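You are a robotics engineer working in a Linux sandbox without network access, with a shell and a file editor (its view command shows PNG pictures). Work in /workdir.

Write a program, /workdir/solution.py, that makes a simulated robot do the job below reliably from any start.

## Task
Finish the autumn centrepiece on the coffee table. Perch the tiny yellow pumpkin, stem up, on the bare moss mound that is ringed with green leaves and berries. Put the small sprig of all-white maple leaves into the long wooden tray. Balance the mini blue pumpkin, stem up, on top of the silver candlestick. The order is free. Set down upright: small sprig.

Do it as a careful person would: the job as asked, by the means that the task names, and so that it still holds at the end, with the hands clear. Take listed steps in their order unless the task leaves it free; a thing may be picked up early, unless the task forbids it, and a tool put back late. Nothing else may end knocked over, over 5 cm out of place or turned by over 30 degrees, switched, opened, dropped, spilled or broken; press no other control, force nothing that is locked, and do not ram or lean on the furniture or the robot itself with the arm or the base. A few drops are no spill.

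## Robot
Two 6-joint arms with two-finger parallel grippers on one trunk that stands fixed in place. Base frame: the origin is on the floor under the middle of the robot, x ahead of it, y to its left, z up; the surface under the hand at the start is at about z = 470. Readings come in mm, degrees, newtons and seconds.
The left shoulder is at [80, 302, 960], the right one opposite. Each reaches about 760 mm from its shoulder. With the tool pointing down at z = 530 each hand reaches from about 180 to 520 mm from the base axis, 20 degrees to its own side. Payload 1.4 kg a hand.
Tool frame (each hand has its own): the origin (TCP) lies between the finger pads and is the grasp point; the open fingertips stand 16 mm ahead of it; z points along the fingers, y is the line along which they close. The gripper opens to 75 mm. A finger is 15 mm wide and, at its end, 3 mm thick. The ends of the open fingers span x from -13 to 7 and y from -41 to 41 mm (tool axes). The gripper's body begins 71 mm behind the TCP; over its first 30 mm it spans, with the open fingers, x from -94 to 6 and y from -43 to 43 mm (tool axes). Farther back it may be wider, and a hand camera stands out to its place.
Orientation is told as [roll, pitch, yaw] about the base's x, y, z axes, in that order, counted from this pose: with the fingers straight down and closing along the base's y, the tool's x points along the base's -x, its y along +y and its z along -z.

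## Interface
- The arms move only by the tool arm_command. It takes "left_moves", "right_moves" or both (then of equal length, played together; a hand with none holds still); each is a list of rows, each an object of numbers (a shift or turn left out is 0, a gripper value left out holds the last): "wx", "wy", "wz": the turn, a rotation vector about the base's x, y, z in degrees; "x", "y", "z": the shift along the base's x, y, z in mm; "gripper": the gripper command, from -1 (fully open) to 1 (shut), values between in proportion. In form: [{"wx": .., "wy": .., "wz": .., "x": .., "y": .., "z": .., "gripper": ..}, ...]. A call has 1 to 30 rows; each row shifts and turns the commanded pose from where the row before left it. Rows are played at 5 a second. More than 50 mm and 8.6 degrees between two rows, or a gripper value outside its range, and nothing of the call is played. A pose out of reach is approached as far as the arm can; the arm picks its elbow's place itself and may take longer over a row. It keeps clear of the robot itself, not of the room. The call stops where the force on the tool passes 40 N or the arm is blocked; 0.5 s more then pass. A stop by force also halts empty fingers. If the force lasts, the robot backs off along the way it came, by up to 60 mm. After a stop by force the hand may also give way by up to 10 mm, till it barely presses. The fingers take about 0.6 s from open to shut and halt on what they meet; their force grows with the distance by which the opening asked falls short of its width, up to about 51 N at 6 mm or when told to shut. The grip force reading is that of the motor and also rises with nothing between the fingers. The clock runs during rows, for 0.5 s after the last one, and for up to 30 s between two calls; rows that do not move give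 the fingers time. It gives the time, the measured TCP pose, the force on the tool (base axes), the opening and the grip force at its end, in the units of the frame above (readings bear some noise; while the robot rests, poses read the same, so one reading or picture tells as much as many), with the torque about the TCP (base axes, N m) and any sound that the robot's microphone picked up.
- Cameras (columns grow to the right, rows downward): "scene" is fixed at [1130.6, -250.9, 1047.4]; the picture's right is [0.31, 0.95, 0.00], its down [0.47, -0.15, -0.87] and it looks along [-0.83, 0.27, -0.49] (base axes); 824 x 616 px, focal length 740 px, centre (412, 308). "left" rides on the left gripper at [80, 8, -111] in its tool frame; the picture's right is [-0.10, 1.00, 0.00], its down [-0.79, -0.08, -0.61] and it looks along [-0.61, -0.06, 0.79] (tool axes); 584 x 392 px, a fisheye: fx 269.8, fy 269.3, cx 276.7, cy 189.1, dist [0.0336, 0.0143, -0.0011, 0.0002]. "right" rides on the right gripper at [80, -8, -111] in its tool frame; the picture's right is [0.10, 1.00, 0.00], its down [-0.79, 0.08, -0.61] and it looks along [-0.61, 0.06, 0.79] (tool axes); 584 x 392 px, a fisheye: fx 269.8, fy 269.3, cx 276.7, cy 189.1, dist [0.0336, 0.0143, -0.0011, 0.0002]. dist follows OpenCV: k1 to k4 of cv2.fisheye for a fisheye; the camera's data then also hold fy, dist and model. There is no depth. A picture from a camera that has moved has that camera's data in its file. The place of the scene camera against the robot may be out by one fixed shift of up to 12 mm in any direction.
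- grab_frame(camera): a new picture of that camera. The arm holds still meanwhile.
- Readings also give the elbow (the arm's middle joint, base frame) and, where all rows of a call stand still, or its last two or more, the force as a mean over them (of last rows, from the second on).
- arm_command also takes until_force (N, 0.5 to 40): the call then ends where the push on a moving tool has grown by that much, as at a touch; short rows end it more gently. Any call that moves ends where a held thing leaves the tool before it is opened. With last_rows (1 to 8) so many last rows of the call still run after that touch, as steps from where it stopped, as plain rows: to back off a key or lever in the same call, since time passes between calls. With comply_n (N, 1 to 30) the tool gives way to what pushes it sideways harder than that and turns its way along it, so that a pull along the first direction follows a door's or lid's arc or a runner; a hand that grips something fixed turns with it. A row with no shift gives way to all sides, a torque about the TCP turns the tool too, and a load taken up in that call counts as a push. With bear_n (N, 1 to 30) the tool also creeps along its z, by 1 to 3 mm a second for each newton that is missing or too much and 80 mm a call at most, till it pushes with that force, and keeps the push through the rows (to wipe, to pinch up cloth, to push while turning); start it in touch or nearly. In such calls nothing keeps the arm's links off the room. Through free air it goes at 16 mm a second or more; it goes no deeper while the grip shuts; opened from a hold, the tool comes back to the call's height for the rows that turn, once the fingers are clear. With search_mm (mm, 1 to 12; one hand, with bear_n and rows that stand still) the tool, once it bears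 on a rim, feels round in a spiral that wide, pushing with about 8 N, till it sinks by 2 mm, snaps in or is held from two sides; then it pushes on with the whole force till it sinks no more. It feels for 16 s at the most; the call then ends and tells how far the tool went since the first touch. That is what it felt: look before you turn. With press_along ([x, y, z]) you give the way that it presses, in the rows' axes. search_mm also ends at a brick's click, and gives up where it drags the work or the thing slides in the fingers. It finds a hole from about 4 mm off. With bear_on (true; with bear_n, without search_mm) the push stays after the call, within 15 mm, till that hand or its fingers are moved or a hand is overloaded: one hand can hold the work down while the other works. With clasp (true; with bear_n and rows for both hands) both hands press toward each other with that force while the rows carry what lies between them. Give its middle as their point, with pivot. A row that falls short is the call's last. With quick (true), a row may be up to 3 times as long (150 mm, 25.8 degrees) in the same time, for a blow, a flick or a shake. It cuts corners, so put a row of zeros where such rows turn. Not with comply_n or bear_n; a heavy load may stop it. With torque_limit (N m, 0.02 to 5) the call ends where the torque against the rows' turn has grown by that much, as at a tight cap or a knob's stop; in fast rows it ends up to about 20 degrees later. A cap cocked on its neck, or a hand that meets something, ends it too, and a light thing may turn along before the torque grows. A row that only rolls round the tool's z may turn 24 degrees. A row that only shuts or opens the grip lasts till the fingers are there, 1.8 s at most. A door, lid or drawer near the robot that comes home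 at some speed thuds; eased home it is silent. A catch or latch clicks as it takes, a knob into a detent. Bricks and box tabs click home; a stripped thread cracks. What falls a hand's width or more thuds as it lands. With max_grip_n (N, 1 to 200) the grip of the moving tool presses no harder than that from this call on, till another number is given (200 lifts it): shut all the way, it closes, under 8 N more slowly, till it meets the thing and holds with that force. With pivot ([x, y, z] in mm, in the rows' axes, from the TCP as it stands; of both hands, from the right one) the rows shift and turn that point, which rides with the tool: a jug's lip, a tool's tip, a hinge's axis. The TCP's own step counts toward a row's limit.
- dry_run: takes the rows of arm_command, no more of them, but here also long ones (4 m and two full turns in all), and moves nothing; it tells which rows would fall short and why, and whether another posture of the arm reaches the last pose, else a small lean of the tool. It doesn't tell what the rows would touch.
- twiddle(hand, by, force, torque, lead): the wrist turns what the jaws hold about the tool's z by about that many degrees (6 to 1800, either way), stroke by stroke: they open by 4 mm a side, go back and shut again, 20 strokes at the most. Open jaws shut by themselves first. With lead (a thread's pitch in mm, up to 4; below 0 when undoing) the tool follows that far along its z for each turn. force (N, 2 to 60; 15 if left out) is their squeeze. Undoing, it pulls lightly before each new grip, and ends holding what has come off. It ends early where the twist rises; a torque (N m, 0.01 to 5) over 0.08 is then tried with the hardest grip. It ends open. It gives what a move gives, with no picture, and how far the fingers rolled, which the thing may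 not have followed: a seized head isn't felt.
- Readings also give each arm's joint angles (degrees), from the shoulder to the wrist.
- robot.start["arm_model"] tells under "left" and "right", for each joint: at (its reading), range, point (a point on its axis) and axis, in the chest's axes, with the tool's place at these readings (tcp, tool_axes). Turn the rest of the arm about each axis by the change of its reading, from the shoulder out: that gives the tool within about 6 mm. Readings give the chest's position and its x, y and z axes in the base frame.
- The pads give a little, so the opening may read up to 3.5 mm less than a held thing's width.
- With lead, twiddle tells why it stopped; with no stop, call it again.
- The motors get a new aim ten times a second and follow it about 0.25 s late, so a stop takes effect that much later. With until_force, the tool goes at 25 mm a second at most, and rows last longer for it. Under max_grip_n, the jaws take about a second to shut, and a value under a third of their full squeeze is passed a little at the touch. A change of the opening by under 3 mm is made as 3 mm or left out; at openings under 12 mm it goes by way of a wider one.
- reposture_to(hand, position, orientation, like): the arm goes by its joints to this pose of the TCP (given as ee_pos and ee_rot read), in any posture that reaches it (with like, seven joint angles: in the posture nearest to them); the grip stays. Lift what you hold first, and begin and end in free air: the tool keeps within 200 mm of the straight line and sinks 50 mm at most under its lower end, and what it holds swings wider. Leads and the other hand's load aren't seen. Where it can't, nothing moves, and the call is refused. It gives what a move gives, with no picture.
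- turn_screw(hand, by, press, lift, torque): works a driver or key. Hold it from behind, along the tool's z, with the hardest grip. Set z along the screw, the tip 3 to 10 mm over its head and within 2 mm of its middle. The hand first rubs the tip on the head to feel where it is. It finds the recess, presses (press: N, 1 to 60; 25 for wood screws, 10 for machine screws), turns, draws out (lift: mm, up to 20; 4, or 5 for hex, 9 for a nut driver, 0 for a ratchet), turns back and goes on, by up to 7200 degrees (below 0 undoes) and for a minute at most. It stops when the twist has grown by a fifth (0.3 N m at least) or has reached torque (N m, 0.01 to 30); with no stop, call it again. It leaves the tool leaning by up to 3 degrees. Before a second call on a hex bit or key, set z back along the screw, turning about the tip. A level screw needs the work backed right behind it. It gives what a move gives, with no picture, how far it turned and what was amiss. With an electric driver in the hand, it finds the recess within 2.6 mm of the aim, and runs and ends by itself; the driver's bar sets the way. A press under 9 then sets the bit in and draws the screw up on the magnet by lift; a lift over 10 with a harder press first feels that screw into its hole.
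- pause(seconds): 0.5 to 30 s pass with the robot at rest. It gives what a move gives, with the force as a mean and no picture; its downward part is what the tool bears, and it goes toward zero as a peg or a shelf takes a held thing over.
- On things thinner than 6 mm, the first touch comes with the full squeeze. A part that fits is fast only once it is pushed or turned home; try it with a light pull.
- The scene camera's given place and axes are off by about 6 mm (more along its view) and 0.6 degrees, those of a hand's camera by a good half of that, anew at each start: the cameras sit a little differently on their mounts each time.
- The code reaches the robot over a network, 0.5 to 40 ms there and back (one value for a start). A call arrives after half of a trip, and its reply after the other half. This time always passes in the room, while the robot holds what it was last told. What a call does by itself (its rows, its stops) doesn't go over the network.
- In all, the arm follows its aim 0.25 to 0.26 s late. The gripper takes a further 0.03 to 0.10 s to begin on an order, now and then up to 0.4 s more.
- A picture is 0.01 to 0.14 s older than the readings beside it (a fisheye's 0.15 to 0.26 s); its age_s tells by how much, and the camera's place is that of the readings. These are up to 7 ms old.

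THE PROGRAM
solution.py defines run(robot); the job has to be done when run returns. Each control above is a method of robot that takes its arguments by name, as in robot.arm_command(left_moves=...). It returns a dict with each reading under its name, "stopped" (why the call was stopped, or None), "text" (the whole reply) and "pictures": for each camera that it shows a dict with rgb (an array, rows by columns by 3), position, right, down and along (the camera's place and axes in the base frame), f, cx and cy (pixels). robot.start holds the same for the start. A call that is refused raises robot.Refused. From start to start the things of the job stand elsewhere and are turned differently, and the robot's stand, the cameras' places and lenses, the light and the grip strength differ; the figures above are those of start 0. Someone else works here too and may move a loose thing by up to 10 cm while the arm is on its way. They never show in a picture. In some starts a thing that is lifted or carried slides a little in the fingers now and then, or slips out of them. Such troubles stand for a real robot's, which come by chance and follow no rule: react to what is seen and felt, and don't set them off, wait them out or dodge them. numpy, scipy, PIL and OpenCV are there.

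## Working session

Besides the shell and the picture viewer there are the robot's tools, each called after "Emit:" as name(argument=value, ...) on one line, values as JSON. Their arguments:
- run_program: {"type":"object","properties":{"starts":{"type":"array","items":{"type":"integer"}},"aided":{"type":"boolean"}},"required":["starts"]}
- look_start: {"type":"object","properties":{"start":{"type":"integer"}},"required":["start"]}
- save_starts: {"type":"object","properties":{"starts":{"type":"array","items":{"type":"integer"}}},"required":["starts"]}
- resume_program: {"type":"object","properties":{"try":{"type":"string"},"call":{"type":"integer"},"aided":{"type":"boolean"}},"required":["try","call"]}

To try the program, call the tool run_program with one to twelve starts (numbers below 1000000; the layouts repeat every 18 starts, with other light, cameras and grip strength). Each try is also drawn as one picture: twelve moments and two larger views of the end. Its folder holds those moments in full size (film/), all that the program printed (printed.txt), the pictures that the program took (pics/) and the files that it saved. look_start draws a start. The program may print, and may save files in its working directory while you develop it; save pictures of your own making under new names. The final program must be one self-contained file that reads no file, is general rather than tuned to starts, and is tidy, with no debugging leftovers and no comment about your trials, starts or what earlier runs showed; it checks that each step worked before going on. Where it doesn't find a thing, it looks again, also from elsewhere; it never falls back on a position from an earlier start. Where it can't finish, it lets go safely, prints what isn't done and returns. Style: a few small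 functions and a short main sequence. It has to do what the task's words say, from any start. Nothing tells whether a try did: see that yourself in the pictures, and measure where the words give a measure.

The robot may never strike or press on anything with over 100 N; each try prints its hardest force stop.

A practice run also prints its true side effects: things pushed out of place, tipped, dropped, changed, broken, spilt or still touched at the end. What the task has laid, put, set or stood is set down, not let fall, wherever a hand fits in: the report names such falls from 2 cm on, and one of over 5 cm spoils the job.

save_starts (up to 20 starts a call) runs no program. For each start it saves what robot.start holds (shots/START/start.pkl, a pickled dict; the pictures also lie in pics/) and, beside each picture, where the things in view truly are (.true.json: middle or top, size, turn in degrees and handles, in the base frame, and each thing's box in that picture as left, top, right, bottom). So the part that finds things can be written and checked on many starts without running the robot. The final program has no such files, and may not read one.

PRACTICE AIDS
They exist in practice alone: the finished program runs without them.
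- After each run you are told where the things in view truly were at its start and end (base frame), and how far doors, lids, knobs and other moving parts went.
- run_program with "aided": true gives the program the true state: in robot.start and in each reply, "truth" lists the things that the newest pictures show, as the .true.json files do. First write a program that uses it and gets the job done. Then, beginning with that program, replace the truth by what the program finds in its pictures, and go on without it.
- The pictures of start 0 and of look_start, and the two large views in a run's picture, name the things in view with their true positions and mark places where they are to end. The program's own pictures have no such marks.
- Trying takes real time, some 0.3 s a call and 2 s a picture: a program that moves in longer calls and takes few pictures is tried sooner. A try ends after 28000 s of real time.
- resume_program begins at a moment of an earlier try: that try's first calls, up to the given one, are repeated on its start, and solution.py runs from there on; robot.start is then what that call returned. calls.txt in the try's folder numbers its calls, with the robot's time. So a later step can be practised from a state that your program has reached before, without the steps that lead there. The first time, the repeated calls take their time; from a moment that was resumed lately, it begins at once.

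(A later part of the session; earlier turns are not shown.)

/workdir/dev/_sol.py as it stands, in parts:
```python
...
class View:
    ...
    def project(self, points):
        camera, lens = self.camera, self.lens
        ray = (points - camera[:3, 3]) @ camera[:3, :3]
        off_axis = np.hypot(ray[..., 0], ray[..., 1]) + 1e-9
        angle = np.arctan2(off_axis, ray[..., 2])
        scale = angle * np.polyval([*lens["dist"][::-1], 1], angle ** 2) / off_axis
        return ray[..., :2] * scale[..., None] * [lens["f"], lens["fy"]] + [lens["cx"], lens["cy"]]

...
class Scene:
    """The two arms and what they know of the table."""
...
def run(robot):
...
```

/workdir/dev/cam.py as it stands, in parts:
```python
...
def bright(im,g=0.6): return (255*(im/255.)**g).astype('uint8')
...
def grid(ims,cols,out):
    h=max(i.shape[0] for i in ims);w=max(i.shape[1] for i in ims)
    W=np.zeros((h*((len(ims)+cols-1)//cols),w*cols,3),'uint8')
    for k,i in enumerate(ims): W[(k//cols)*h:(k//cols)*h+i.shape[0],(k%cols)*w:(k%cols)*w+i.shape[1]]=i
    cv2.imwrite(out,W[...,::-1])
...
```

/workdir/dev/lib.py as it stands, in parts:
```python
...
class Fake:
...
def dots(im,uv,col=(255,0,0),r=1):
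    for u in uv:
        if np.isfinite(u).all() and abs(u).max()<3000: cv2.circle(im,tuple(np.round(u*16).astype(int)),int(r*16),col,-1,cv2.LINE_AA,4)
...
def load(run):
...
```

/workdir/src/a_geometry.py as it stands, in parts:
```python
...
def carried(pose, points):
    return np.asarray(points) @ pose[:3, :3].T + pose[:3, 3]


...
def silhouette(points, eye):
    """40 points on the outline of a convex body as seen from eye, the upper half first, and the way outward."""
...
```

```bash
cd /workdir && cat src/c_view.py src/d_things.py
```

```text
# ---------------------------------------------------------------- pictures

# log(green / red), log(green / blue) and log(brightness), all against the grey gripper
COLOURS = {
    "table": (-0.29, -0.03, -0.9), "sheen": (-0.16, -0.03, -0.2), "wood": (-0.10, 0.16, 0.3),
    "cone": (-0.26, 0.21, -0.35), "moss": (0.01, 0.30, 0.1), "pale": (-0.02, 0.02, 0.6),
    "green": (0.12, 0.14, 1.0), "blue": (0.42, -0.17, 0.2), "yellow": (-0.10, 0.54, 0.85),
}
FINGER = np.array([[5, 0, 16], [-4, 0, 16], [7, 2, 13], [7, 0, -65], [7, 27, -65], [-60, 0, -65], [-60, 25, -65]])
PALM = lattice([-94, 8], np.linspace(-65, 65, 5), [-125, -62])


def sample(image, pixels):
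    return map_coordinates(image, [pixels[..., 1], pixels[..., 0]], order=1, mode="nearest")


class View:
    """A picture of a hand camera: where it was taken, its colours and what the hand hides."""

    def __init__(self, arm, picture):
        self.arm, self.lens = arm, picture
        axes = np.array([picture["right"], picture["down"], picture["along"]]).T
        self.read_pose = frame(picture["position"], axes) @ np.linalg.inv(arm.mount)
        self.settle()
        rgb = picture["rgb"].astype(np.float32)
        self.rgb = cv2.GaussianBlur(rgb, (0, 0), 0.8) / arm.grey
        self.colours = self.classify(rgb * arm.grey.mean() / arm.grey, arm.grey.mean())
        self.free = np.zeros(rgb.shape[:2], np.uint8)
        cv2.circle(self.free, (round(picture["cx"]), round(picture["cy"])), 290, 1, -1)
        self.free[:3], self.free[:, :3] = 0, 0
        finger = FINGER + Y * arm.opening / 2
        for part in (PALM, finger, finger * [1, -1, 1]):
            self.hide(carried(self.hand, part))

    @staticmethod
    def classify(rgb, grey):
        """For each named colour, a map of how likely each pixel is to be of it."""
        red, green, blue = cv2.split(np.log(cv2.GaussianBlur(rgb, (0, 0), 1.5) + 6))
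        shade = np.dstack([green - red, green - blue, green - np.log(grey + 6)])
        misfit = np.array([np.square((shade - c) / [0.05, 0.05, 0.6]).sum(2) for c in COLOURS.values()], np.float32)
        likeness = np.exp((misfit.min(0) - misfit) / 2)
        return dict(zip(COLOURS, likeness / likeness.sum(0)))

    def hide(self, points):
        """Leave out the part of the picture that a convex body covers."""
        outline = cv2.convexHull(np.int32(self.project(points)))
        cv2.fillConvexPoly(self.free, outline, 0)
        cv2.polylines(self.free, [outline], True, 0, 7)

    def settle(self):
        """Work out where hand and camera were, by the arm's present calibration."""
        self.hand = self.arm.corrected(self.read_pose)
        self.camera = self.hand @ frame(self.arm.mount_error) @ self.arm.mount

    def project(self, points):
        camera, lens = self.camera, self.lens
        ray = (points - camera[:3, 3]) @ camera[:3, :3]
        off_axis = np.hypot(ray[..., 0], ray[..., 1]) + 1e-9
        angle = np.arctan2(off_axis, ray[..., 2])
        scale = angle * np.polyval([*lens["dist"][::-1], 1], angle ** 2) / off_axis
        return ray[..., :2] * scale[..., None] * [lens["f"], lens["fy"]] + [lens["cx"], lens["cy"]]

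    def value(self, image, pixels):
        column, row = np.moveaxis(np.clip(pixels + 0.5, 0, np.array(image.shape[::-1]) - 1).astype(int), -1, 0)
        return image[row, column]


def colour_share(views, colours, points):
    """How much of the given colours the views show at each group of points (groups, points, 3)."""
    shown, seen = 0.0, 0.0
    for view in views:
        pixels = view.project(points)
        free = view.value(view.free, pixels)
        shown += (view.value(sum(view.colours[c] for c in colours), pixels) * free).mean(-1)
        seen += free.mean(-1)
    return shown / (seen + 0.1)


def edge_shifts(image, pixels, normals, reach):
    """How far along its normal each pixel has an edge, and how strong that is.

    A one-channel image has to fall outward there; in a colour image any step counts.
    """
    steps = np.arange(-reach - 1.5, reach + 1.6, 0.5)
    spots = pixels[:, None] + steps[:, None] * normals[:, None]
    sideways = (normals[:, ::-1] * [1.5, -1.5])[:, None]
    profiles = np.array([sum(sample(channel, spots + k * sideways) for k in (-1, 0, 1)) / 3
                         for channel in cv2.split(image)])
    drops = profiles[..., :-6] - profiles[..., 6:]
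    strength = drops[0] if len(drops) == 1 else np.linalg.norm(drops, axis=0)
    shifts = steps[3:-3]
    best = np.argmax(strength * np.exp(-0.5 * (shifts / (1.2 * reach)) ** 2), axis=1)
    return shifts[best], np.maximum(strength[np.arange(len(best)), best], 0)


def fit(outlines, start, spread, reaches, guess=None):
    """Adjust parameters until a model's outlines lie on the edges in the pictures.

    outlines(x) lists (image, mask, pixels, normals). Returns the parameters and the share
    of the visible outline that found its edge.
    """
    start, spread = np.asarray(start, float), np.asarray(spread, float)
    x = start if guess is None else guess
    for reach in reaches:
        parts = outlines(x)
        pixels, normals = (np.vstack([part[k] for part in parts]) for k in (2, 3))
        seen = np.concatenate([sample(mask, p) for _, mask, p, _ in parts]) > 0
        shifts, strength = np.hstack([edge_shifts(image, p, n, reach) for image, _, p, n in parts])
        if seen.sum() < 8:
            return start, 0.0
        trust = seen * np.minimum(strength / (np.median(strength[seen]) + 1e-6), 1)
        slopes = np.array([((np.vstack([part[2] for part in outlines(x + step)]) - pixels) * normals).sum(1) / 0.05
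                           for step in np.diag(spread * 0.05)]).T
        step = np.zeros(len(x))
        for _ in range(8):
            weighted = slopes.T * trust / (1 + ((shifts - slopes @ step) / (0.25 * reach)) ** 2)
            step = np.linalg.solve(weighted @ slopes + np.eye(len(x)), weighted @ shifts + (start - x) / spread)
        x = x + step * spread
    return x, np.mean(abs(shifts - slopes @ step)[seen] < 1.5)


def traced(view, image, points, outward, mask=None):
    """One entry for fit: an outline in space as it lies in a view."""
    pixels = view.project(points)
    ahead = unit(points - view.camera[:3, 3])
    along = view.project(points + np.cross(ahead, outward)) - pixels
    return image, view.free if mask is None else mask, pixels, unit(along[:, ::-1] * [1, -1])


def traced_edge(view, image, start, end, outward, count, mask=None):
    """The same for a straight edge; outward tells roughly which side is outside."""
    points = np.linspace(start, end, 2 * count + 1)[1::2]
    across = unit(np.cross(points - view.camera[:3, 3], end - start))
    return traced(view, image, points, across * np.sign(across @ outward)[:, None], mask)


# ---------------------------------------------------------------- things

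TABLE_HEIGHT = 470.0


def veins(leaves, shares):
    """Points part of the way from each leaf's foot, which is given first, to its tips."""
    feet, tips = leaves[:, :1], leaves[:, 1:]
    return np.vstack([(feet + share * (tips - feet)).reshape(-1, 3) for share in shares])


def stances_at(spots):
    """Upright poses on the spots, turned every way."""
    return [frame(spot) @ turn(yaw * Z) for spot in spots for yaw in range(0, 360, 10)]


class Thing:
    """Something round, made of convex bodies that are given as (radius, height) profiles.

    It is searched for by its colours and measured by its outline, in a picture that is
    tinted to bring it out. Its pose has its origin in the middle of its foot.
    """

    def __init__(self, name, colours, tint, profiles, bulk=()):
        self.name, self.colours, self.tint = name, colours, tint
        self.pose, self.found, self.tried = np.eye(4), False, []
        self.bodies = [lathe(profile, 60) for profile in profiles]
        self.cloud = lathe([point for profile in (*profiles, bulk) for point in profile], 20)
        self.height = np.vstack(self.bodies)[:, 2].max()
        self.inside, self.outside = (np.vstack([(body.mean(0) + scale * (body - body.mean(0)))[::2 * len(body) // 60 + 1]
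                                                for body in self.bodies]) for scale in (0.8, 1.5))

    @property
    def place(self):
        return self.pose[:3, 3]

    @property
    def top(self):
        return self.place + self.height * Z

    def tinted(self, view):
        return view.rgb if self.tint is None else view.rgb @ np.float32(self.tint)

    def outlines(self, view, image, pose):
        return [traced(view, image, *silhouette(carried(pose, body), view.camera[:3, 3])) for body in self.bodies]

    def search(self, views, places, doubts=0):
        """Take the one of the places where the views show its colours best, if any does."""
        inside, outside = (points @ self.pose[:3, :3].T for points in (self.inside, self.outside))
        score = colour_share(views, self.colours, places[:, None] + inside) - doubts
        places, score = places[score > 0.2], score[score > 0.2]
        score -= 0.7 * colour_share(views, self.colours, places[:, None] + outside)
        self.score = score.max(initial=0)
        if score.max(initial=0) < 0.2:
            return False
        self.pose = frame(places[score.argmax()], self.pose[:3, :3])
        return True

    def measure(self, views, spread):
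        """Shift it until its outline fits the views; tells how much of the outline does."""
        images = [self.tinted(view) for view in views]

        def outlines(shift):
            return [part for view, image in zip(views, images)
                    for part in self.outlines(view, image, frame(shift) @ self.pose)]

        shift, match = fit(outlines, np.zeros(3), spread, (10, 7, 5, 3, 3))
        self.pose = frame(shift) @ self.pose
        self.match = match
        return match

    def find(self, views, places):
        """Look for it on all the places; where it was before counts a little more."""
        before = self.pose = upright(self.pose)
        doubts = np.minimum(np.linalg.norm(places - self.place, axis=1) / 1500, 0.1) * self.place.any()
        self.found = self.search(views, places, doubts) and self.measure(views, [8, 8, 2]) > 0.25
        if not self.found:
            self.pose = before
        return self.found

    def track(self, views, slack=25):
        """Bring its place up to date from close views; in the newest it should be about the same."""
        before = self.pose
        shifts = lattice(np.arange(-40, 41, 2), np.arange(-40, 41, 2), [0])
        if self.search(views[-1:], self.place + shifts, np.linalg.norm(shifts, axis=1) / 100):
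            fits = []
            for self.pose in (self.pose, before):
                self.measure(views, [4, 4, 3])
                fits.append((self.measure(views[-1:], [0.2, 0.2, 0.2]), self.pose))
            self.match, self.pose = max(fits, key=lambda entry: entry[0])
            if self.match > 0.3 and distance(before, self.pose) < slack:
                return
        self.pose = before
        raise Trouble(f"the {self.name} is not where it should be")


class Pumpkin(Thing):
    force, overhang = 18, np.empty((0, 3))

    def __init__(self, name, colour, tint, radius, height, release):
        angle = np.radians(np.arange(-85, 86, 10))
        profile = np.c_[radius * np.cos(angle) ** 0.75, height / 2 * (1 + np.sign(angle) * abs(np.sin(angle)) ** 0.75)]
        super().__init__(name, [colour], tint, [profile], [(4, height + 10)])
        self.width, self.opening, self.release = 2 * radius, 2 * radius + 14, release
        self.grips = [(frame((height / 2 + 1) * Z) @ leaning(0, tilt) @ frame([2, 0, -6]), (tilt - 12) ** 2 / 150)
                      for tilt in (-12, 0, 12, 20, 27, 33, 38, 43, 47, 51)]

    def stances(self):
        return stances_at([self.place])


class Sprig(Thing):
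    """A moss dome with three stiff leaves. It is held by the tallest leaf."""

    width, opening, release, force = 2.0, 44.0, 14.0, 45
    # the foot of each leaf's blade and its three main tips
    LEAVES = np.array([[(-30.5, -3.5, 77), (-33.5, 8.5, 124), (-64.5, -10.5, 91), (0.5, 2.5, 92)],
                       [(6.5, -2, 67), (14.5, 11.5, 109), (35.5, -15.5, 84), (-21.5, 13.5, 82)],
                       [(38.5, 6.5, 52), (46.5, 21.5, 78), (58.5, -1.5, 64), (17.5, 20.5, 59)]])
    PINCH, PINCH_NORMAL = np.array([-40.5, -1, 97]), unit(np.array([-0.195, 0.937, -0.29]))

    def __init__(self):
        super().__init__("white sprig", ["moss"], (-0.6, 1.6, -1.0),
                         [[(23.5, 5), (23.5, 20), (20.5, 33), (13, 44), (3, 49)]], [(35, 3)])
        self.bodies.append(lathe([(34, 1), (34, 4)], 60))
        self.veins = veins(self.LEAVES, (0.25, 0.5, 0.7, 0.85))
        self.overhang = self.cloud = np.vstack([self.cloud, veins(self.LEAVES, np.linspace(0, 1, 5))])
        self.grips = []
        for angle, side in product((-15, 0, 15, 30, 45, 60), (1, -1)):
            down = unit(np.cross(self.PINCH_NORMAL, np.cross(self.PINCH_NORMAL, Z)))
            ahead, across = carried(turn(-angle * self.PINCH_NORMAL), down), side * self.PINCH_NORMAL
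            axes = np.array([np.cross(across, ahead), across, ahead]).T
            self.grips.append((frame(self.PINCH, axes) @ frame([3, 0, -2]), (angle - 20) ** 2 / 300))

    def stances(self):
        return [self.pose]

    def find(self, views, places):
        if not super().find(views, places):
            return False
        poses = [self.pose @ turn(yaw * Z) for yaw in range(0, 360, 2)]
        score = colour_share(views, ["pale"], np.array([carried(pose, self.veins) for pose in poses]))
        self.pose = poses[np.convolve(np.tile(score, 3), np.hanning(9), "same")[180:360].argmax()]
        self.leaf_score = np.round(score, 2)
        self.found = score.max() > 0.35
        return self.found


class Mound(Thing):
    """A flat top of moss in a ring of leaves and berries; its y points to the tray's near end."""

    LEAVES = np.array([[(9, -33, 77), (64, -18, 80), (33, -77, 120), (-19, -68, 98)],
                       [(9, -33, 77), (40, -10, 68), (-16, -36, 74), (-21, -52, 83)],
                       [(22, 25, 70), (40, 14, 85), (48, 47, 115), (16, 70, 90)],
                       [(-5, 50, 55), (-20, 75, 80), (-5, 92, 80), (10, 75, 85)],
                       [(-26, -14, 55), (-45, 10, 52), (-60, -28, 68), (-25, -45, 52)]])

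    def __init__(self):
        super().__init__("moss mound", ["moss"], (-0.3, 1.6, -1.3), [[(27.3, 65)]], [(35, 10), (35, 35)])
        self.cloud = np.vstack([self.cloud, veins(self.LEAVES, np.linspace(0, 1, 7))])

    def outlines(self, view, image, pose):
        """Its far edge and its flanks: the near edge has moss behind it."""
        points, outward = silhouette(carried(pose, self.bodies[0]), view.camera[:3, 3])
        return [traced(view, image, points[np.r_[-2:23]], outward[np.r_[-2:23]])]


class Tray:
    """The long wooden tray; its pose has its origin under its middle."""

    HALF, RIM, FLOOR = np.array([105.0, 350.0, 0.0]), 42.0, 8.0
    name, pose = "wooden tray", None

    def tinted(self, view):
        return view.rgb @ np.float32([-0.3, 1.6, -1.0])

    def outlines(self, view, image, pose):
        """The foot of the walls that face the camera and the top of the others."""
        eye = carried(np.linalg.inv(pose), view.camera[:3, 3])
        parts = []
        for out, along, count in [(X, Y, 36), (-X, Y, 36), (Y, X, 12), (-Y, X, 12)]:
            facing = (eye - out * self.HALF) @ out > 0
            middle = out * self.HALF + (0 if facing else self.RIM) * Z
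            ends = carried(pose, [middle - along * self.HALF, middle + along * self.HALF])
            parts.append(traced_edge(view, image, *ends, pose[:3, :3] @ (out + (-Z if facing else Z)), count))
        return parts

    def border(self, margin, height, step):
        x, y, _ = self.HALF + margin
        return np.vstack([lattice([-x, x], np.arange(-y, y + 1, step), [height]),
                          lattice(np.arange(-x, x + 1, step), [-y, y], [height])])

    def search(self, views):
        """Look for a wood-coloured oblong with no wood round it."""
        places = lattice(np.arange(350, 800, 12), np.arange(-400, 400, 12), [TABLE_HEIGHT])
        best = 0.3
        for yaw in range(-20, 21, 5):
            inner, outer = (colour_share(views, ["wood", "cone"],
                                         places[:, None] + carried(turn(yaw * Z), self.border(margin, 25, 80)))
                            for margin in (-22, 28))
            if max(inner - outer) > best:
                best, self.pose = max(inner - outer), frame(places[np.argmax(inner - outer)]) @ turn(yaw * Z)
        return self.pose is not None

    def depth(self, points):
        """How far inside its outline points lie, seen from above."""
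        return (self.HALF - abs(carried(np.linalg.inv(self.pose), points)))[..., :2].min(-1)

    def floor(self, step, margin=30):
        x, y, _ = self.HALF - margin
        return carried(self.pose, lattice(np.arange(-x, x + 1, step), np.arange(-y, y + 1, step), [self.FLOOR]))

    def map(self, views):
        """Points on its walls and in its contents, which are taken to be about as tall as wide."""
        spots = self.floor(7, 14) + 22 * Z
        filled = colour_share(views, ["pale", "green", "moss", "cone"], spots[:, None]) > 0.6
        tops = np.minimum(cKDTree(spots[~filled]).query(spots)[0] * 3.2, 118)
        layers = [spots[filled & (tops >= rise)] + rise * Z for rise in range(-14, 119, 12)]
        return np.vstack([*layers, carried(self.pose, self.border(-4, self.RIM, 8))])
```

```bash
cd /workdir && cat src/e_calib.py src/f_routes.py src/g_scene.py
```

```text
# ---------------------------------------------------------------- calibration

# the outline of an open finger as its camera sees it: start, end and the way outward
FINGER_EDGES = [((-3.9, 37.5, 16), (-18.9, 37.5, 0), -Y), ((-18.9, 37.5, 0), (-34.1, 37.5, -25), -Y),
                ((7, 38.9, 13), (7, 44.8, -16), Y), ((7, 44.8, -16), (7, 57.3, -45), Y),
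                ((5.1, 37.7, 16), (5.1, 38.7, 16), X + Z)]


def calibrate_mount(arm, views):
    """Find how the camera sits on the hand from the open fingers: they are grey in every view."""
    stack = np.array([view.rgb for view in views])
    fingers = -np.minimum(abs(np.diff(stack, axis=3)).sum(3).mean(0) + 0.5 * stack[..., 1].std(0), 0.45)
    view, everywhere = views[0], np.ones(fingers.shape)

    def outlines(shift):
        arm.mount_error = shift
        view.settle()
        return [traced_edge(view, fingers, *carried(view.hand, np.array([start, end]) * mirror),
                            view.hand[:3, :3] @ (mirror * out), 10, everywhere)
                for start, end, out in FINGER_EDGES for mirror in (np.ones(3), np.array([1, -1, 1]))]

    outlines(fit(outlines, np.zeros(3), [2, 2, 2.5], (16, 12, 8, 5, 3, 3))[0])


def calibrate_joints(arms, views, marks, tinted, reaches):
    """Fit the arms' joint errors and the places of the marks, which stand on the table, to all views."""
    usual = [frame([350, 200 * arm.sign, 800]) @ TOOL_DOWN for arm in arms]
    images = [[tinted(mark, view) for mark in marks] for view in views]
    poses = [mark.pose @ frame((TABLE_HEIGHT - mark.pose[2, 3]) * Z) for mark in marks]

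    def outlines(x):
        for arm, pose, error in zip(arms, usual, x[:12].reshape(2, 6)):
            arm.joint_errors = arm.angles(nudged(pose, error)) - arm.angles(pose)
        for mark, pose, shift in zip(marks, poses, x[14:].reshape(-1, 2)):
            mark.pose = frame([*shift, x[12]]) @ pose @ turn(x[13] * Z)
        for view in views:
            view.settle()
        return [part for view, row in zip(views, images) for mark, image in zip(marks, row)
                for part in mark.outlines(view, image, mark.pose)]

    spread = 2 * [1.5, 1.5, 1.5, 2.5, 2.5, 2.5] + [0.5, 5] + [50, 50] * len(marks)
    guess = np.zeros(len(spread))
    guess[:12] = np.ravel([change_between(pose, arm.linkage(arm.angles(pose) + arm.joint_errors)[0])
                           for arm, pose in zip(arms, usual)])
    x, match = fit(outlines, 0 * guess, spread, reaches, guess)
    outlines(x)
    return match


# ---------------------------------------------------------------- routes

JOINT_RANGES = np.array([[-140, 140], [-80, 114], [20, 155], [-84, 84], [-84, 84], [-114, 114]])
CROSSBAR_MIDDLE, CROSSBAR_HALF, COLUMN_RADIUS = np.array([20, 0, 826]), np.array([140, 420, 31]), 85

# balls (x, y, z, radius) that fill a finger, from its pad on, and the rest of the hand
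FINGER_BALLS = np.array([[x, radius, z, radius] for z, back, radius in [(13, -10, 3), (0, -16, 4), (-16, -26, 6),
                                                                        (-34, -38, 9), (-54, -48, 13)]
                         for x in np.linspace(7 - radius, back, 3)])
BODY_BALLS = np.array([[x, y, -90, 21] for x in (-12, -44, -76) for y in (-50, -17, 17, 50)]
                      + [[80, 0, -111, 22], [45, 0, -125, 22], [-44, 0, -130, 48], [-44, 0, -170, 50]])


def ease(arm, pose):
    """The arm's least margin to its joint limits (degrees) and to the robot's trunk (mm)."""
    angles = arm.angles(pose)
    margin = min((angles - JOINT_RANGES[:, 0]).min(), (JOINT_RANGES[:, 1] - angles).min())
    if margin < 0:
        return margin
    joints = arm.linkage(angles)[1]
    parts = np.vstack([joints[2:4].mean(0), joints[3:5], carried(pose, [[80, 0, -111], [-44, 0, -90], [0, 0, 0]])])
    to_crossbar = np.linalg.norm(np.maximum(abs(parts - CROSSBAR_MIDDLE) - CROSSBAR_HALF, 0), axis=1)
    to_column = np.hypot(parts[:, 0], parts[:, 1]) - COLUMN_RADIUS
    return min(margin, (np.minimum(to_crossbar, to_column) - [50, 70, 65, 40, 80, 50]).min())


def hand_balls(opening, load=np.empty((0, 3))):
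    """Balls that fill the hand and its load, in the tool frame."""
    finger = FINGER_BALLS + [0, opening / 2, 0, 0]
    return np.vstack([finger, finger * [1, -1, 1, 1], BODY_BALLS, np.c_[load, np.zeros(len(load))]])


def gaps(obstacles, pose, balls):
    """The room round each ball. The table is flat and well known, so it may be passed closer."""
    centres = carried(pose, balls[:, :3])
    above_table = centres[:, 2] - balls[:, 3] - TABLE_HEIGHT
    return np.minimum(obstacles.query(centres, distance_upper_bound=100)[0] - balls[:, 3], 3 * above_table + 12)


def swing(arm, start, end):
    """Poses on the way from start to end if the joints turn evenly."""
    first, last = arm.angles(start), arm.angles(end)
    count = int(np.max(abs(last - first) / [3, 3, 4, 5, 5, 5])) + 2
    return [arm.linkage(angles)[0] for angles in np.linspace(first, last, count)[1:]]


def way_up(arm, pose, height):
    """Poses from a pose up to a height, stepping forward where the robot's crossbar is in the way."""
    way, least = [pose], min(ease(arm, pose), 0) - 3
    while way[-1][2, 3] < height - 1 and way[-1][0, 3] < pose[0, 3] + 100:
        higher = raised(way[-1], min(height - way[-1][2, 3], 20))
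        way.append(higher if ease(arm, higher) > least else frame(15 * X) @ way[-1])
    return way


def travel(arm, goal, obstacles):
    """Go up, across and down to the goal: with a load as low as leaves room, without one high."""
    balls = hand_balls(arm.opening, carried(arm.hold, arm.load.cloud)) if arm.load else hand_balls(arm.opening)
    start, best, least = arm.pose, None, 20
    ends = [(end[:2, 3], gaps(obstacles, end, balls).min()) for end in (start, goal)]
    for height in TABLE_HEIGHT + (np.r_[0:330:25] if arm.load else np.r_[200:330:25, 175:0:-25]):
        up, down = way_up(arm, start, height), way_up(arm, goal, height)[::-1]
        route = up + up[-1:] + swing(arm, up[-1], down[0]) + down
        lack = max(min(35, *(room - 3 + 0.3 * np.linalg.norm(pose[:2, 3] - end) for end, room in ends))
                   - gaps(obstacles, pose, balls).min() for pose in route)
        if lack < least and min(ease(arm, pose) for pose in route) > min(ease(arm, start), 0) - 5:
            best, least = route, lack - 2
        if least < 0:
            break
    if not best:
        raise Trouble(f"there is no free way for the {arm.side} arm")
    arm.follow(best)


# ---------------------------------------------------------------- the scene

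# x, y, z, yaw and tilt of the left hand; the right one mirrors them
LOOKOUTS = [(330, 430, 750, 15, -6), (320, 200, 740, -10, -6), (360, -10, 730, -35, 12),
            (470, 130, 700, -25, 32), (430, 230, 700, 30, 25), (450, 380, 700, -35, 20)]
LOOKOUT_CHANGES = [(0, 0, 0, 0, 0), (20, -40, 0, 15, 0), (10, 40, 0, -15, 5)]
PARKING = (290, 480, 800, 20, 0)


class Scene:
    """The two arms and what they know of the table."""

    def __init__(self, robot):
        self.arms = [Arm(robot, side) for side in ("left", "right")]
        self.tray, self.sprig = Tray(), Sprig()
        self.yellow = Pumpkin("yellow pumpkin", "yellow", (0.3, 1.0, -1.3), 25.4, 39, 7)
        self.blue = Pumpkin("blue pumpkin", "blue", (-1.5, 0.5, 1.0), 29.0, 45, 14)
        self.candlestick = Thing("candlestick", ["pale"], None, [[(44.6, 0), (44.6, 3)], [(21.3, 140)]],
                                 [(28, 14)] + [(15, height) for height in range(24, 140, 9)])
        self.mound = Mound()
        self.loose = [self.sprig, self.yellow, self.blue, self.candlestick]
        self.jobs = [(self.sprig, None), (self.yellow, self.mound), (self.blue, self.candlestick)]
        self.fixed, self.rounds = np.zeros((1, 3)), 0

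    def obstacles(self, *but):
        but += tuple(arm.load for arm in self.arms)
        return cKDTree(np.vstack([self.fixed] + [carried(thing.pose, thing.cloud)
                                                 for thing in (*self.loose, self.mound) if thing not in but]))

    def go(self, arm, x, y, z, yaw, tilt):
        travel(arm, frame([x, y * arm.sign, z]) @ leaning(yaw * arm.sign, tilt), self.obstacles())

    def make_way(self, arm):
        """Park the other arm."""
        for other in self.arms:
            if other is not arm and distance(other.pose, frame(np.multiply(PARKING[:3], [1, other.sign, 1]))) > 40:
                self.go(other, *PARKING)

    def tour(self, arm):
        """Views of the table from all lookouts of one arm; each round takes them from a little elsewhere."""
        self.make_way(arm)
        views = []
        for lookout in LOOKOUTS:
            self.go(arm, *np.add(lookout, LOOKOUT_CHANGES[self.rounds % len(LOOKOUT_CHANGES)]))
            views.append(arm.look())
            if arm.load:
                views[-1].hide(carried(views[-1].hand @ arm.hold, arm.load.cloud))
        return views

    def places(self):
        """Where a loose thing could be: on the table, on the tray's floor or on its support."""
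        table = lattice(np.arange(150, 820, 8), np.arange(-680, 680, 8), [TABLE_HEIGHT])
        floor = self.tray.floor(8)
        floor = floor[self.obstacles(*self.loose).query(floor + 22 * Z)[0] > 15]
        tops = [support.top + lattice([-8, 0, 8], [-8, 0, 8], [0]) for support in (self.mound, self.candlestick)]
        return np.vstack([table[self.tray.depth(table) < -15], floor, *tops])

    def table_spots(self, thing):
        """Free spots on the table that both arms reach."""
        table = lattice(np.arange(220, 480, 10), np.arange(-120, 121, 10), [TABLE_HEIGHT])
        return roomiest(table[self.tray.depth(table) < 0], self.obstacles(thing), 60, 5)

    def tray_spots(self, thing):
        return roomiest(self.tray.floor(5), self.obstacles(thing), 42, 6)

    def in_place(self, thing, support):
        if not thing.found or thing in [arm.load for arm in self.arms]:
            return False
        if support:
            return np.linalg.norm(thing.place - support.top) < 15
        return self.tray.depth(thing.place) > 25 and thing.place[2] < TABLE_HEIGHT + 25

    def look_round(self):
        """Look at the table with both hands and find the things of the open jobs anew."""
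        views = [view for arm in self.arms[::-1] for view in self.tour(arm)]
        self.rounds += 1
        self.understand(views)

    def understand(self, views):
        if len(self.fixed) == 1:
            self.calibrate(views)
            self.map_tray(views)
        for thing, support in self.jobs:
            if thing not in [arm.load for arm in self.arms]:
                thing.find(views, self.places())
            if support and not self.in_place(thing, support):
                support.find(views, self.tray.floor(6) if support is self.mound else self.places())

    def calibrate(self, views):
        for arm in self.arms:
            calibrate_mount(arm, [view for view in views if view.arm is arm])
        for view in views:
            view.settle()
        if not self.tray.search(views):
            raise Trouble("the tray was not found")
        calibrate_joints(self.arms, views, [self.tray], lambda _, view: cv2.GaussianBlur(
            1 - view.colours["table"] - view.colours["sheen"], (0, 0), 3), (30, 24, 16, 10, 8))
        marks = [thing for thing in self.loose[1:] if thing.find(views, self.places())]
        calibrate_joints(self.arms, views, [self.tray, *marks], lambda mark, view: mark.tinted(view), (7, 5, 3))

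    def map_tray(self, views):
        if not self.mound.find(views, self.tray.floor(6)):
            raise Trouble("the moss mound was not found")
        outward = unit((self.mound.place - self.tray.pose[:3, 3]) * [1, 1, 0])
        self.mound.pose = frame(self.mound.place, np.array([np.cross(outward, Z), outward, Z]).T)
        contents = self.tray.map(views)
        round_mound = contents - self.mound.place
        self.fixed = contents[(np.hypot(*round_mound.T[:2]) > 95) | (round_mound[:, 2] < 45)]
```

```bash
cd /workdir && cat src/h_plan.py src/i_job.py dev/tap.py dev/mk.sh; cat /tmp/ed.py; ls; 
```

```text
# ---------------------------------------------------------------- planning

STANDOFF, LIFT = 70, 55


class Goal:
    """Where a thing may be set down: on top of a support, or on one of some free spots."""

    def __init__(self, support=None, spots=()):
        self.support, self.free_spots = support, spots

    @property
    def spots(self):
        return [self.support.top] if self.support else self.free_spots


def effort(arm, pose, obstacles, balls):
    """How awkward it is to come to a pose and leave it; infinite if the arm can't."""
    angles = arm.angles(pose)
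    if (angles < JOINT_RANGES[:, 0]).any() or (angles > JOINT_RANGES[:, 1]).any():
        return np.inf
    poses = [pose, backed(pose, STANDOFF / 2), backed(pose, STANDOFF), raised(pose, LIFT)]
    margin = min(ease(arm, pose) for pose in poses)
    room = min(gaps(obstacles, pose, balls).min() for pose in poses)
    if margin < 1 or room < -6:
        return np.inf
    return max(15 - margin, 0) ** 2 / 15 + (max(22 - room, 0) / 9) ** 3 + np.square(angles[4:] / [15, 28]).sum()


def handiest(arm, thing, grip, stances, obstacles):
    """The least effort of holding a thing with a grip in one of the stances, and that stance."""
    balls = hand_balls(thing.opening, carried(np.linalg.inv(grip), thing.overhang))
    efforts = [effort(arm, stance @ grip, obstacles, balls) for stance in stances]
    return min(efforts), stances[np.argmin(efforts)]


def roomiest(spots, obstacles, room, count):
    """Up to count of the spots that have the room round them, the freest first and well apart."""
    low = obstacles.data[obstacles.data[:, 2] < TABLE_HEIGHT + 80]
    free = cKDTree(low[:, :2]).query(spots[:, :2])[0]
    chosen = []
    for spot, gap in sorted(zip(spots, free), key=lambda entry: -entry[1]):
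        if gap > room and len(chosen) < count and all(np.linalg.norm(spot - other) > 45 for other in chosen):
            chosen.append(spot)
    return chosen


def plan(scene, thing, goal):
    """The arm and grip with which to take the thing, and where to bring it.

    That is the goal, or where no arm reaches both well, a spot on the table between the arms.
    """
    obstacles = scene.obstacles(thing)
    held = [(arm, np.linalg.inv(arm.hold), 0) for arm in scene.arms if arm.load is thing]
    holds = held + [(arm, grip, penalty) for arm in scene.arms for grip, penalty in thing.grips]

    def efforts(stances):
        return np.array([handiest(arm, thing, grip, stances, obstacles)[0] + penalty / 2 for arm, grip, penalty in holds])

    here = np.r_[0, np.full(len(holds) - 1, np.inf)] if held else efforts(thing.stances())
    here += 0 if held else [5 * thing.tried.count(index) for index in range(len(holds))]
    there = efforts(stances_at(goal.spots))
    ways = [(min(here + there), np.argmin(here + there), goal)]
    if ways[0][0] > 40:
        for spot in scene.table_spots(thing):
            between = efforts(stances_at([spot]))
            ways.append((min(here + between) + min(between + there) + 20, np.argmin(here + between), Goal(spots=[spot])))
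    total, index, stop = min(ways, key=lambda way: way[0])
    if total == np.inf:
        raise Trouble(f"no arm can bring the {thing.name} to its place")
    arm, grip, _ = holds[index]
    if not held:
        thing.tried.append(index)
        thing.pose = handiest(arm, thing, grip, thing.stances(), obstacles)[1]
    plan.info = (thing.name, arm.side, index % len(thing.grips), stop is goal, round(total), round(here[index]), round(ways[0][0], 1))
    return arm, grip, stop


# ---------------------------------------------------------------- the job

ATTEMPTS = 8


def look_at_load(arm):
    """See how a pumpkin sits in the hand now; gives the view with the load left out."""
    thing, view = arm.load, arm.look()
    thing.pose = view.hand @ arm.hold
    if isinstance(thing, Pumpkin):
        thing.track([view])
    arm.hold = np.linalg.inv(view.hand) @ thing.pose
    view.hide(carried(thing.pose, thing.cloud))
    return view


def pick_up(scene, arm, thing, grip):
    scene.make_way(arm)
    travel(arm, backed(thing.pose @ grip, STANDOFF), scene.obstacles())
    arm.grip(thing.opening)
    views = []
    for way in (STANDOFF * 0.7, STANDOFF * 0.3, 0):
        views.append(arm.look())
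        thing.track(views)
        arm.move(backed(thing.pose @ grip, way), step=8)
    thing.track(views + [arm.look()])
    arm.edge_to(thing.pose @ grip)
    arm.grip(0, thing.force)
    if not 0.7 * thing.width < arm.opening < thing.width + 8:
        raise Trouble(f"the fingers missed the {thing.name}")
    arm.load, arm.hold = thing, np.linalg.inv(arm.pose) @ thing.pose
    arm.move(raised(arm.pose, 25), step=8)
    look_at_load(arm)


def set_down(scene, arm, goal):
    thing = arm.load
    stance = handiest(arm, thing, np.linalg.inv(arm.hold), stances_at(goal.spots), scene.obstacles())[1]

    def target(height):
        foot = min(goal.spots, key=lambda spot: np.linalg.norm(spot - stance[:3, 3]))
        return frame(foot + height * Z, stance[:3, :3]) @ np.linalg.inv(arm.hold)

    scene.make_way(arm)
    travel(arm, target(LIFT), scene.obstacles())
    views = []
    for height in (40, 25, 11):
        views.append(look_at_load(arm))
        if goal.support:
            goal.support.track(views)
        arm.move(target(height), step=5)
    look_at_load(arm)
    arm.touch_down(target(0))
    thing.pose, arm.load = upright(arm.pose @ arm.hold), None
    arm.grip(arm.opening + thing.release)
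    arm.move(backed(arm.pose, STANDOFF), step=7)
    arm.grip(thing.opening)
    thing.track([arm.look()])


def bring(scene, thing, support):
    """Take the thing onto its support, or without one into the tray."""
    for _ in range(4):
        if scene.in_place(thing, support):
            return
        for needed in (thing, support or thing):
            if not needed.found:
                raise Trouble(f"the {needed.name} was not found")
        arm, grip, stop = plan(scene, thing, Goal(support, scene.tray_spots(thing)))
        if not arm.load:
            pick_up(scene, arm, thing, grip)
        set_down(scene, arm, stop)
    raise Trouble(f"the {thing.name} does not stay in its place")


def back_off(arm):
    """Open an empty hand and lift the hand clear of everything."""
    if not arm.load and arm.opening < 15:
        arm.grip(15)
    arm.follow(way_up(arm, arm.pose, TABLE_HEIGHT + 260))


def attempt(step, *arguments):
    """Tells whether the step worked."""
    try:
        step(*arguments)
    except Trouble as trouble:
        print(f"Trouble: {trouble}.")
        return False
    return True


def run(robot):
    scene = Scene(robot)
    jobs = scene.jobs
    for count in range(ATTEMPTS):
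        if attempt(scene.look_round):
            while jobs and attempt(bring, scene, *jobs[0]):
                jobs.pop(0)
        if not jobs:
            break
        for arm in scene.arms:
            attempt(back_off, arm)
        if count >= 2 and not any(arm.load for arm in scene.arms):
            jobs.append(jobs.pop(0))
    for arm in scene.arms:
        if arm.load:
            attempt(set_down, scene, arm, Goal(spots=scene.table_spots(arm.load)))
        attempt(scene.go, arm, *PARKING)
    for thing, support in jobs:
        print(f"Not done: the {thing.name} is not {f'on the {support.name}' if support else 'in the tray'}.")


import pickle as _pickle, time as _time, traceback as _tb
np.set_printoptions(precision=1, suppress=True, linewidth=200)
LOG = []
TRUTH = {}
_NM = {'blue pumpkin': 'mini pumpkin', 'yellow pumpkin': 'tiny yellow pumpkin', 'candlestick': 'candlestick', 'moss mound': 'moss mound with leaves and berries', 'white sprig': 'white leaf pick'}
def note(*a):
    print(len(LOG) - 1, *a, file=open('notes.txt', 'a'))
class Tap:
    def __init__(s, robot):
        s.robot, s.start, s.Refused = robot, robot.start, robot.Refused
        LOG.append(('start', {}, robot.start))
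    def __getattr__(s, name):
        def call(**kw):
            r = getattr(s.robot, name)(**kw)
            LOG.append((name, kw, r))
            if name == 'grab_frame':
                TRUTH.clear(); TRUTH.update({t['name']: t for t in r.get('truth', [])})
            if r.get('stopped'): note('STOPPED', r['stopped'])
            if name == 'arm_command' and ('sound' in r['text'] or 'hear' in r['text']): note('SOUND', [l for l in r['text'].split('\n') if 'sound' in l or 'hear' in l])
            return r
        return call
def _true(th):
    t = TRUTH.get(_NM[th.name])
    if not t: return None
    p = np.array([*t['centre'][:2], t['foot_top_z'][0]])
    if th.name == 'moss mound': p += [6, -8, 1]
    if th.name == 'white sprig': p += carried(turn(t['yaw'] * Z), [6, -0.5, 1])
    return p, t['tilt'], t['yaw']
POSES = []
_track = Thing.track
def _tr(self, views, *a, **k):
    b = self.place.copy(); self.match = 0; view = views[-1]
    try: return _track(self, views, *a, **k)
    finally:
        t = _true(self)
        POSES.append((len(LOG) - 1, self.name, self.pose.copy(), view.hand.copy(), view.camera.copy(), np.packbits(view.free)))
        note('  track', self.name, self.place, 'moved', self.place - b, 'sc %.2f m %.2f' % (self.score, self.match), *(('err', self.place - t[0], 'tilt', t[1]) if t else ()), 'w', view.arm.opening)
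Thing.track = _tr
_plan = plan
def _wrap(owner, name, after=None):
    g = globals() if owner is None else None
    f = g[name] if g else getattr(owner, name)
    def w(*a, **k):
        note('>', name, *[x.name for x in a if hasattr(x, 'name')], *[x.side for x in a if hasattr(x, 'side')])
        b = a[0].pose if owner is Arm else None
        try: return f(*a, **k)
        except Trouble as e:
            note('TROUBLE', name, e); raise
        finally:
            if after: after(a, b)
    if g: g[name] = w
    else: setattr(owner, name, w)
_wrap(None, 'pick_up'); _wrap(None, 'set_down'); _wrap(None, 'back_off'); _wrap(None, 'plan', lambda a, b: note('  ', getattr(_plan, 'info', ''), getattr(plan, 'info', '')))
_wrap(Arm, 'touch_down', lambda a, b: note('  sank', change_between(b, a[0].pose), 'foot', (a[0].pose @ a[0].hold)[:3, 3], a[0].reading[a[0].side + '_ft_force'], a[0].angles(b)))
_wrap(Scene, 'understand', lambda a, b: [note('  ', t.name, t.place, '%.2f %.2f' % (t.score, getattr(t, 'match', 0))) for t in (*a[0].loose, a[0].mound)] + [note('  tray', a[0].tray.pose[:3, 3], [x.joint_errors for x in a[0].arms])])
_run = run
def run(robot):
    try:
        _run(Tap(robot))
    except Exception:
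        note(_tb.format_exc()[-600:].replace('\n', ' | ')); print(_tb.format_exc().split('\n')[-2])
    finally:
        _pickle.dump(LOG, open('log.pkl', 'wb')); _pickle.dump(POSES, open('poses.pkl', 'wb'))
#!/bin/bash
cd /workdir; cat src/*.py "$@" > solution.py; python -c "import ast;ast.parse(open('solution.py').read())"
def sub(f,a,b):
    f='/workdir/'+f;s=open(f).read(); assert s.count(a)==1,(f,a,s.count(a)); open(f,'w').write(s.replace(a,b))
def between(f,a,b,new):
    f='/workdir/'+f;s=open(f).read();i=s.index(a);j=s.index(b,i) if b else len(s);open(f,'w').write(s[:i]+new+s[j:])
dev
pics
runs
shots
solution.py
src
start0
```

```bash
cd /workdir/dev && cat lib.py t_hand.py t_sup.py t_rel.py show.py show2.py t_truth.py t_moves.py
```

```text
import glob,pickle,sys,time
src=''.join(open(f).read() for f in sorted(glob.glob('/workdir/src/*.py')))
import os
if open('/workdir/dev/_sol.py').read()!=src:
    open(f'/tmp/_sol{os.getpid()}','w').write(src);os.system(f'cp /tmp/_sol{os.getpid()} /workdir/dev/_s{os.getpid()}; mv /workdir/dev/_s{os.getpid()} /workdir/dev/_sol.py')
from _sol import *
import _sol
from cam import bright,draw,grid
np.set_printoptions(precision=1,suppress=True,linewidth=200)
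class Fake:
    def __init__(s,start): s.start=start
def dots(im,uv,col=(255,0,0),r=1):
    for u in uv:
        if np.isfinite(u).all() and abs(u).max()<3000: cv2.circle(im,tuple(np.round(u*16).astype(int)),int(r*16),col,-1,cv2.LINE_AA,4)
from kin import truth
def load(run):
    L=pickle.load(open(f'/workdir/runs/{run}/log.pkl','rb'));st=L[0][2];rb=Fake(st)
    arms={h:Arm(rb,h) for h in('left','right')};V=[];tr=[]
    for h in arms: V.append(View(arms[h],st['pictures'][h]))
    for n,kw,r in L[1:]:
        if n=='arm_command':
            for h in arms:
                if h+'_moves' in kw: arms[h].reading=r
        if n=='grab_frame' and kw['camera'] in arms:
            v=View(arms[kw['camera']],r['pictures'][kw['camera']]);v.truth={t['name']:t for t in r.get('truth',[])};v.width=v.arm.opening;V.append(v)
    return list(arms.values()),V,L
from lib import *
import os
NM={'yellow pumpkin':'tiny yellow pumpkin','blue pumpkin':'mini pumpkin'}
def collect(runs):
    out=[]
    for run in runs:
        L=pickle.load(open(f'/workdir/runs/{run}/log.pkl','rb'));P=pickle.load(open(f'/workdir/runs/{run}/poses.pkl','rb'))
        sc=Scene(Fake(L[0][2]));cur={}
        for k,nm,pose,hand,cam,free in P:
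            if nm not in NM: continue
            c=L[k][1]['camera'];w=[r for n,kw,r in L[:k] if n=='arm_command'][-1][c+'_width'];th=sc.yellow if 'yel' in nm else sc.blue
            v=View.__new__(View);p=L[k][2]['pictures'][c];v.lens={a:b for a,b in p.items() if a!='rgb'};v.hand,v.camera=hand,cam;v.free=np.unpackbits(free)[:392*584].reshape(392,584)
            v.raw=p['rgb'];v.grey=sc.arms[c=='right'].grey;v.pose=pose;v.k=k;v.run=run;v.nm=nm
            if w<th.width+3: cur.setdefault(nm,[]).append(v)
        out+=list(cur.values())
    return out
if __name__=='__main__':
    if not os.path.exists('/tmp/hand.pkl'): pickle.dump(collect([r for r in sorted(os.listdir('/workdir/runs')) if r[:3] in('012','014')]),open('/tmp/hand.pkl','wb'))
    C=pickle.load(open('/tmp/hand.pkl','rb'));L=pickle.load(open('/workdir/runs/014_start10/log.pkl','rb'));sc=Scene(Fake(L[0][2]))
    for c in (None,3,1,0.3):
      Thing.tinted=(lambda s,v:v.rgb@np.float32(s.tint)) if c is None else (lambda s,v:v.rgb@np.float32(s.tint)/(v.rgb.mean(2)+c))
      for th in(sc.yellow,sc.blue):
        E=[]
        for V in C:
            if V[0].nm!=th.name: continue
            h=np.linalg.inv(V[0].hand)@V[0].pose;e=[]
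            for v in V:
                v.rgb=cv2.GaussianBlur(v.raw.astype('float32'),(0,0),.8)/v.grey
                th.pose=v.hand@h
                for _ in range(2): m=th.measure([v],[4,4,3])
                e.append(np.r_[(th.place-(v.hand@h)[:3,3])@v.camera[:3,:3],m*10]);v.rgb=None
            E.append(np.array(e))
        A=np.vstack(E);R=np.vstack([e-e[0] for e in E]);print(c,th.name[0],'mean',A.mean(0),'sd',A.std(0),'relsd',R.std(0),'depth',[int(round(e[:,2][abs(e[:,2]).argmax()])) for e in E])
from lib import *
import re,_sol
def views_of(run,name,load):
    L=pickle.load(open(f'/workdir/runs/{run}/log.pkl','rb'));P=pickle.load(open(f'/workdir/runs/{run}/poses.pkl','rb'))
    sc=Scene(Fake(L[0][2]));out=[]
    for i,(k,nm,pose,hand,cam,free) in enumerate(P):
        if name not in nm: continue
        c=L[k][1]['camera'];arm=sc.arms[c=='right'];v=View(arm,L[k][2]['pictures'][c]);v.hand,v.camera=hand,cam
        v.free=np.unpackbits(free)[:392*584].reshape(392,584);T={t['name']:t for t in L[k][2]['truth']}
        t=T[load];v.off=P[i-1][2][:3,3]-[*t['centre'][:2],t['foot_top_z'][0]];v.T=T;v.old=pose;v.loadpose=P[i-1][2]
        out.append(v)
    return sc,out
if __name__=='__main__':
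    D={r:views_of(r,'moss','tiny yellow pumpkin') for r in sys.argv[1:]}
    def sil(points, eye, count=40):
        ahead = unit(points.mean(0) - eye);side = unit(np.cross(ahead, Z))
        outward = ring(1, 0, count) @ np.array([side, np.cross(side, ahead), ahead])
        rays = (points - eye) / ((points - eye) @ ahead)[:, None]
        return points[np.argmax(rays @ outward.T, axis=0)], outward
    for extra,rad in((10,27.3),(7,27.3),(4,27.3),(2,27.3),(4,28)):
        def ol(self,view,image,pose):
            p,o=sil(carried(pose,self.bodies[0]),view.camera[:3,3]);i=np.arange(-extra,21+extra)[:40]
            return [traced(view,image,p[i],o[i])]
        Mound.outlines=ol;E=[]
        for r,(sc,V) in D.items():
            m=sc.mound;m.bodies=[lathe([(rad,65)],60)];t=V[0].T['moss mound with leaves and berries'];true=np.array([*t['centre'][:2],479])+[6,-8,0]
            for d in([0,0,0],[-6,3,4],[6,-3,-4]):
                m.pose=frame(true+V[0].off+d)
                try:
                    for n in range(3): m.track(V[:n+1])
                except Trouble: print('fail',r)
                E.append(m.place-true-V[2].off)
        E=np.array(E);print(extra,rad,E.mean(0),E.std(0),E[:,0].round().astype(int))
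import re,sys,glob,numpy as np
np.set_printoptions(precision=1,suppress=True,linewidth=200)
vec=lambda s:np.array(s.split(),float)
for name,sup in(('yellow','moss'),('blue','candlestick')):
  print(name)
  for f in sorted(sum((glob.glob(f'/workdir/runs/{a}*/notes.txt') for a in sys.argv[1:]),[])):
    rel=[];e=None
    for l in open(f):
        m=re.search(r'track (\w+) .*m ([\d.]+) err \[(.*?)\]',l)
        if m and m[1]==name: e=vec(m[3])
        if m and m[1]==sup and e is not None: rel.append(np.r_[vec(m[3])-e,float(m[2])*10]);es=vec(m[3])
        if 'sank' in l and rel: print(f.split('/')[3],*rel,'sup',es,'sank',vec(re.search(r'sank \[(.*?)\]',l)[1])[:3]);rel=[]
from lib import *
# show.py RUN [first call] [last call] : tracked views with model outlines
run=sys.argv[1];lo=int(sys.argv[2]) if len(sys.argv)>2 else 0;hi=int(sys.argv[3]) if len(sys.argv)>3 else 9999
L=pickle.load(open(f'/workdir/runs/{run}/log.pkl','rb'));P=pickle.load(open(f'/workdir/runs/{run}/poses.pkl','rb'))
sc=Scene(Fake(L[0][2]));TH={t.name:t for t in(*sc.loose,sc.mound)};ims={}
for k,name,pose,hand,cam,free in P:
    if not lo<=k<=hi: continue
    c=L[k][1]['camera'];p=L[k][2]['pictures'][c];v=View.__new__(View);v.lens=p;v.camera=cam
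    im=ims.setdefault(k,bright(p['rgb'],.6));fr=np.unpackbits(free)[:392*584].reshape(392,584)
    cv2.drawContours(im,cv2.findContours(fr,cv2.RETR_LIST,cv2.CHAIN_APPROX_NONE)[0],-1,(0,0,255),1)
    th=TH[name]
    for b in th.bodies: dots(im,v.project(silhouette(carried(pose,b),cam[:3,3])[0]),(255,0,0),.8)
    if th is sc.sprig: dots(im,v.project(carried(pose,th.LEAVES.reshape(-1,3))),(0,255,0),1.5);dots(im,v.project(carried(pose,[th.PINCH])),(255,0,255),2)
    cv2.putText(im,str(k),(5,20),0,.6,(255,255,0))
grid(list(ims.values()),3,'/workdir/pics/m.png')
from lib import *
# show2.py NAME RUN... : zoomed tracked views of one thing
name=sys.argv[1];ims=[]
for run in sys.argv[2:]:
    L=pickle.load(open(f'/workdir/runs/{run}/log.pkl','rb'));P=pickle.load(open(f'/workdir/runs/{run}/poses.pkl','rb'))
    sc=Scene(Fake(L[0][2]));TH={t.name:t for t in(*sc.loose,sc.mound)}
    for k,nm,pose,hand,cam,free in [p for p in P if name in p[1]][-3:]:
        c=L[k][1]['camera'];p=L[k][2]['pictures'][c];v=View.__new__(View);v.lens=p;v.camera=cam;th=TH[nm]
        im=bright(p['rgb'],.6);fr=np.unpackbits(free)[:392*584].reshape(392,584)
        cv2.drawContours(im,cv2.findContours(fr,cv2.RETR_LIST,cv2.CHAIN_APPROX_NONE)[0],-1,(0,0,255),1)
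        im=cv2.resize(im[10:230,150:410],None,fx=2,fy=2)
        for b in th.bodies: dots(im,(v.project(silhouette(carried(pose,b),cam[:3,3])[0])-[150,10])*2+.5,(255,0,0),1.2)
        cv2.putText(im,f'{run[4:]} {k}',(5,20),0,.6,(255,255,0));ims.append(im)
grid(ims,3,'/workdir/pics/m.png')
import pickle,sys
L=pickle.load(open(f'/workdir/runs/{sys.argv[1]}/log.pkl','rb'));last={}
for k,(n,kw,r) in enumerate(L):
    for t in r.get('truth',[]):
        if 'centre' not in t or any(w in t['name'] for w in('cone','acorn')): continue
        v=(t['centre'],t['yaw'],t['tilt'])
        if t['name'] in last and last[t['name']]!=v and (len(sys.argv)<3 or sys.argv[2] in t['name']):
            h=[a for a in('left','right') if a+'_moves' in kw]
            print(k,t['name'][:12],v,*([r[h[0]+'_ee_pos'],r[h[0]+'_width']] if h else []),r.get('stopped') or '')
        last[t['name']]=v
from lib import *
run,lo,hi=sys.argv[1],int(sys.argv[2]),int(sys.argv[3]);L=pickle.load(open(f'/workdir/runs/{run}/log.pkl','rb'))
prev={}
for k,(n,kw,r) in enumerate(L):
    if n!='arm_command': continue
    h='left' if 'left_moves' in kw else 'right';rows=kw[h+'_moves'];c=np.array([sum(x.get(a,0) for x in rows) for a in('x','y','z','wx','wy','wz')]);p=np.array(r[h+'_ee_pos']);q=np.array(r[h+'_joint angles'])
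    if lo<=k<=hi and h in prev: print(k,len(rows),'cmd',c,'got',p-prev[h][0],'dq',np.delete(q-prev[h][1],2),'F',r[h+'_ft_force'],{a:b for a,b in kw.items() if 'moves' not in a and a!='max_grip_n'} or '')
    if lo<=k<=hi and 'bear_n' in kw: print(r['text'][:300])
    prev[h]=(p,q)
```

```bash
cd /workdir/dev && python t_hand.py 2>&1 | head -2; cat > t_hand2.py <<'E'
from lib import *
C=pickle.load(open('/tmp/hand.pkl','rb'));L=pickle.load(open('/workdir/runs/014_start10/log.pkl','rb'));sc=Scene(Fake(L[0][2]))
ims=[];th=sc.yellow
for V in C:
    if V[0].nm!=th.name: continue
    h=np.linalg.inv(V[0].hand)@V[0].pose
    v=V[-1]
    im=cv2.resize(bright(v.raw,.6)[90:270,170:390],None,fx=1.5,fy=1.5)
    for pose,col in((v.hand@h,(0,255,255)),(v.pose,(255,0,0))):
        dots(im,(v.project(silhouette(carried(pose,th.bodies[0]),v.camera[:3,3])[0])-[170,90])*1.5+.25,col,1)
    cv2.putText(im,f'{v.run[2:]} {v.k}',(5,20),0,.5,(255,255,0));ims.append(im)
grid(ims,5,'/workdir/pics/m.png')
E
python t_hand2.py
```

```text
None y mean [ 0.  -0.7  2.6  9.1] sd [0.3 1.5 5.2 0.5] relsd [0.3 1.7 5.7 0.5] depth [1, -2, 16, -2, 12, 1, 2, 1, 1, -1, 1, 0, 13, 17, 1, 2, 1]
None b mean [ 0.  -0.   0.5  7.6] sd [0.2 0.4 0.9 0.7] relsd [0.2 0.4 0.8 0.6] depth [3, 1, 4, 1, -1, 1, 1, 1, 2, 1, 1, 0, 1, 1, 1, 1, 1]
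```

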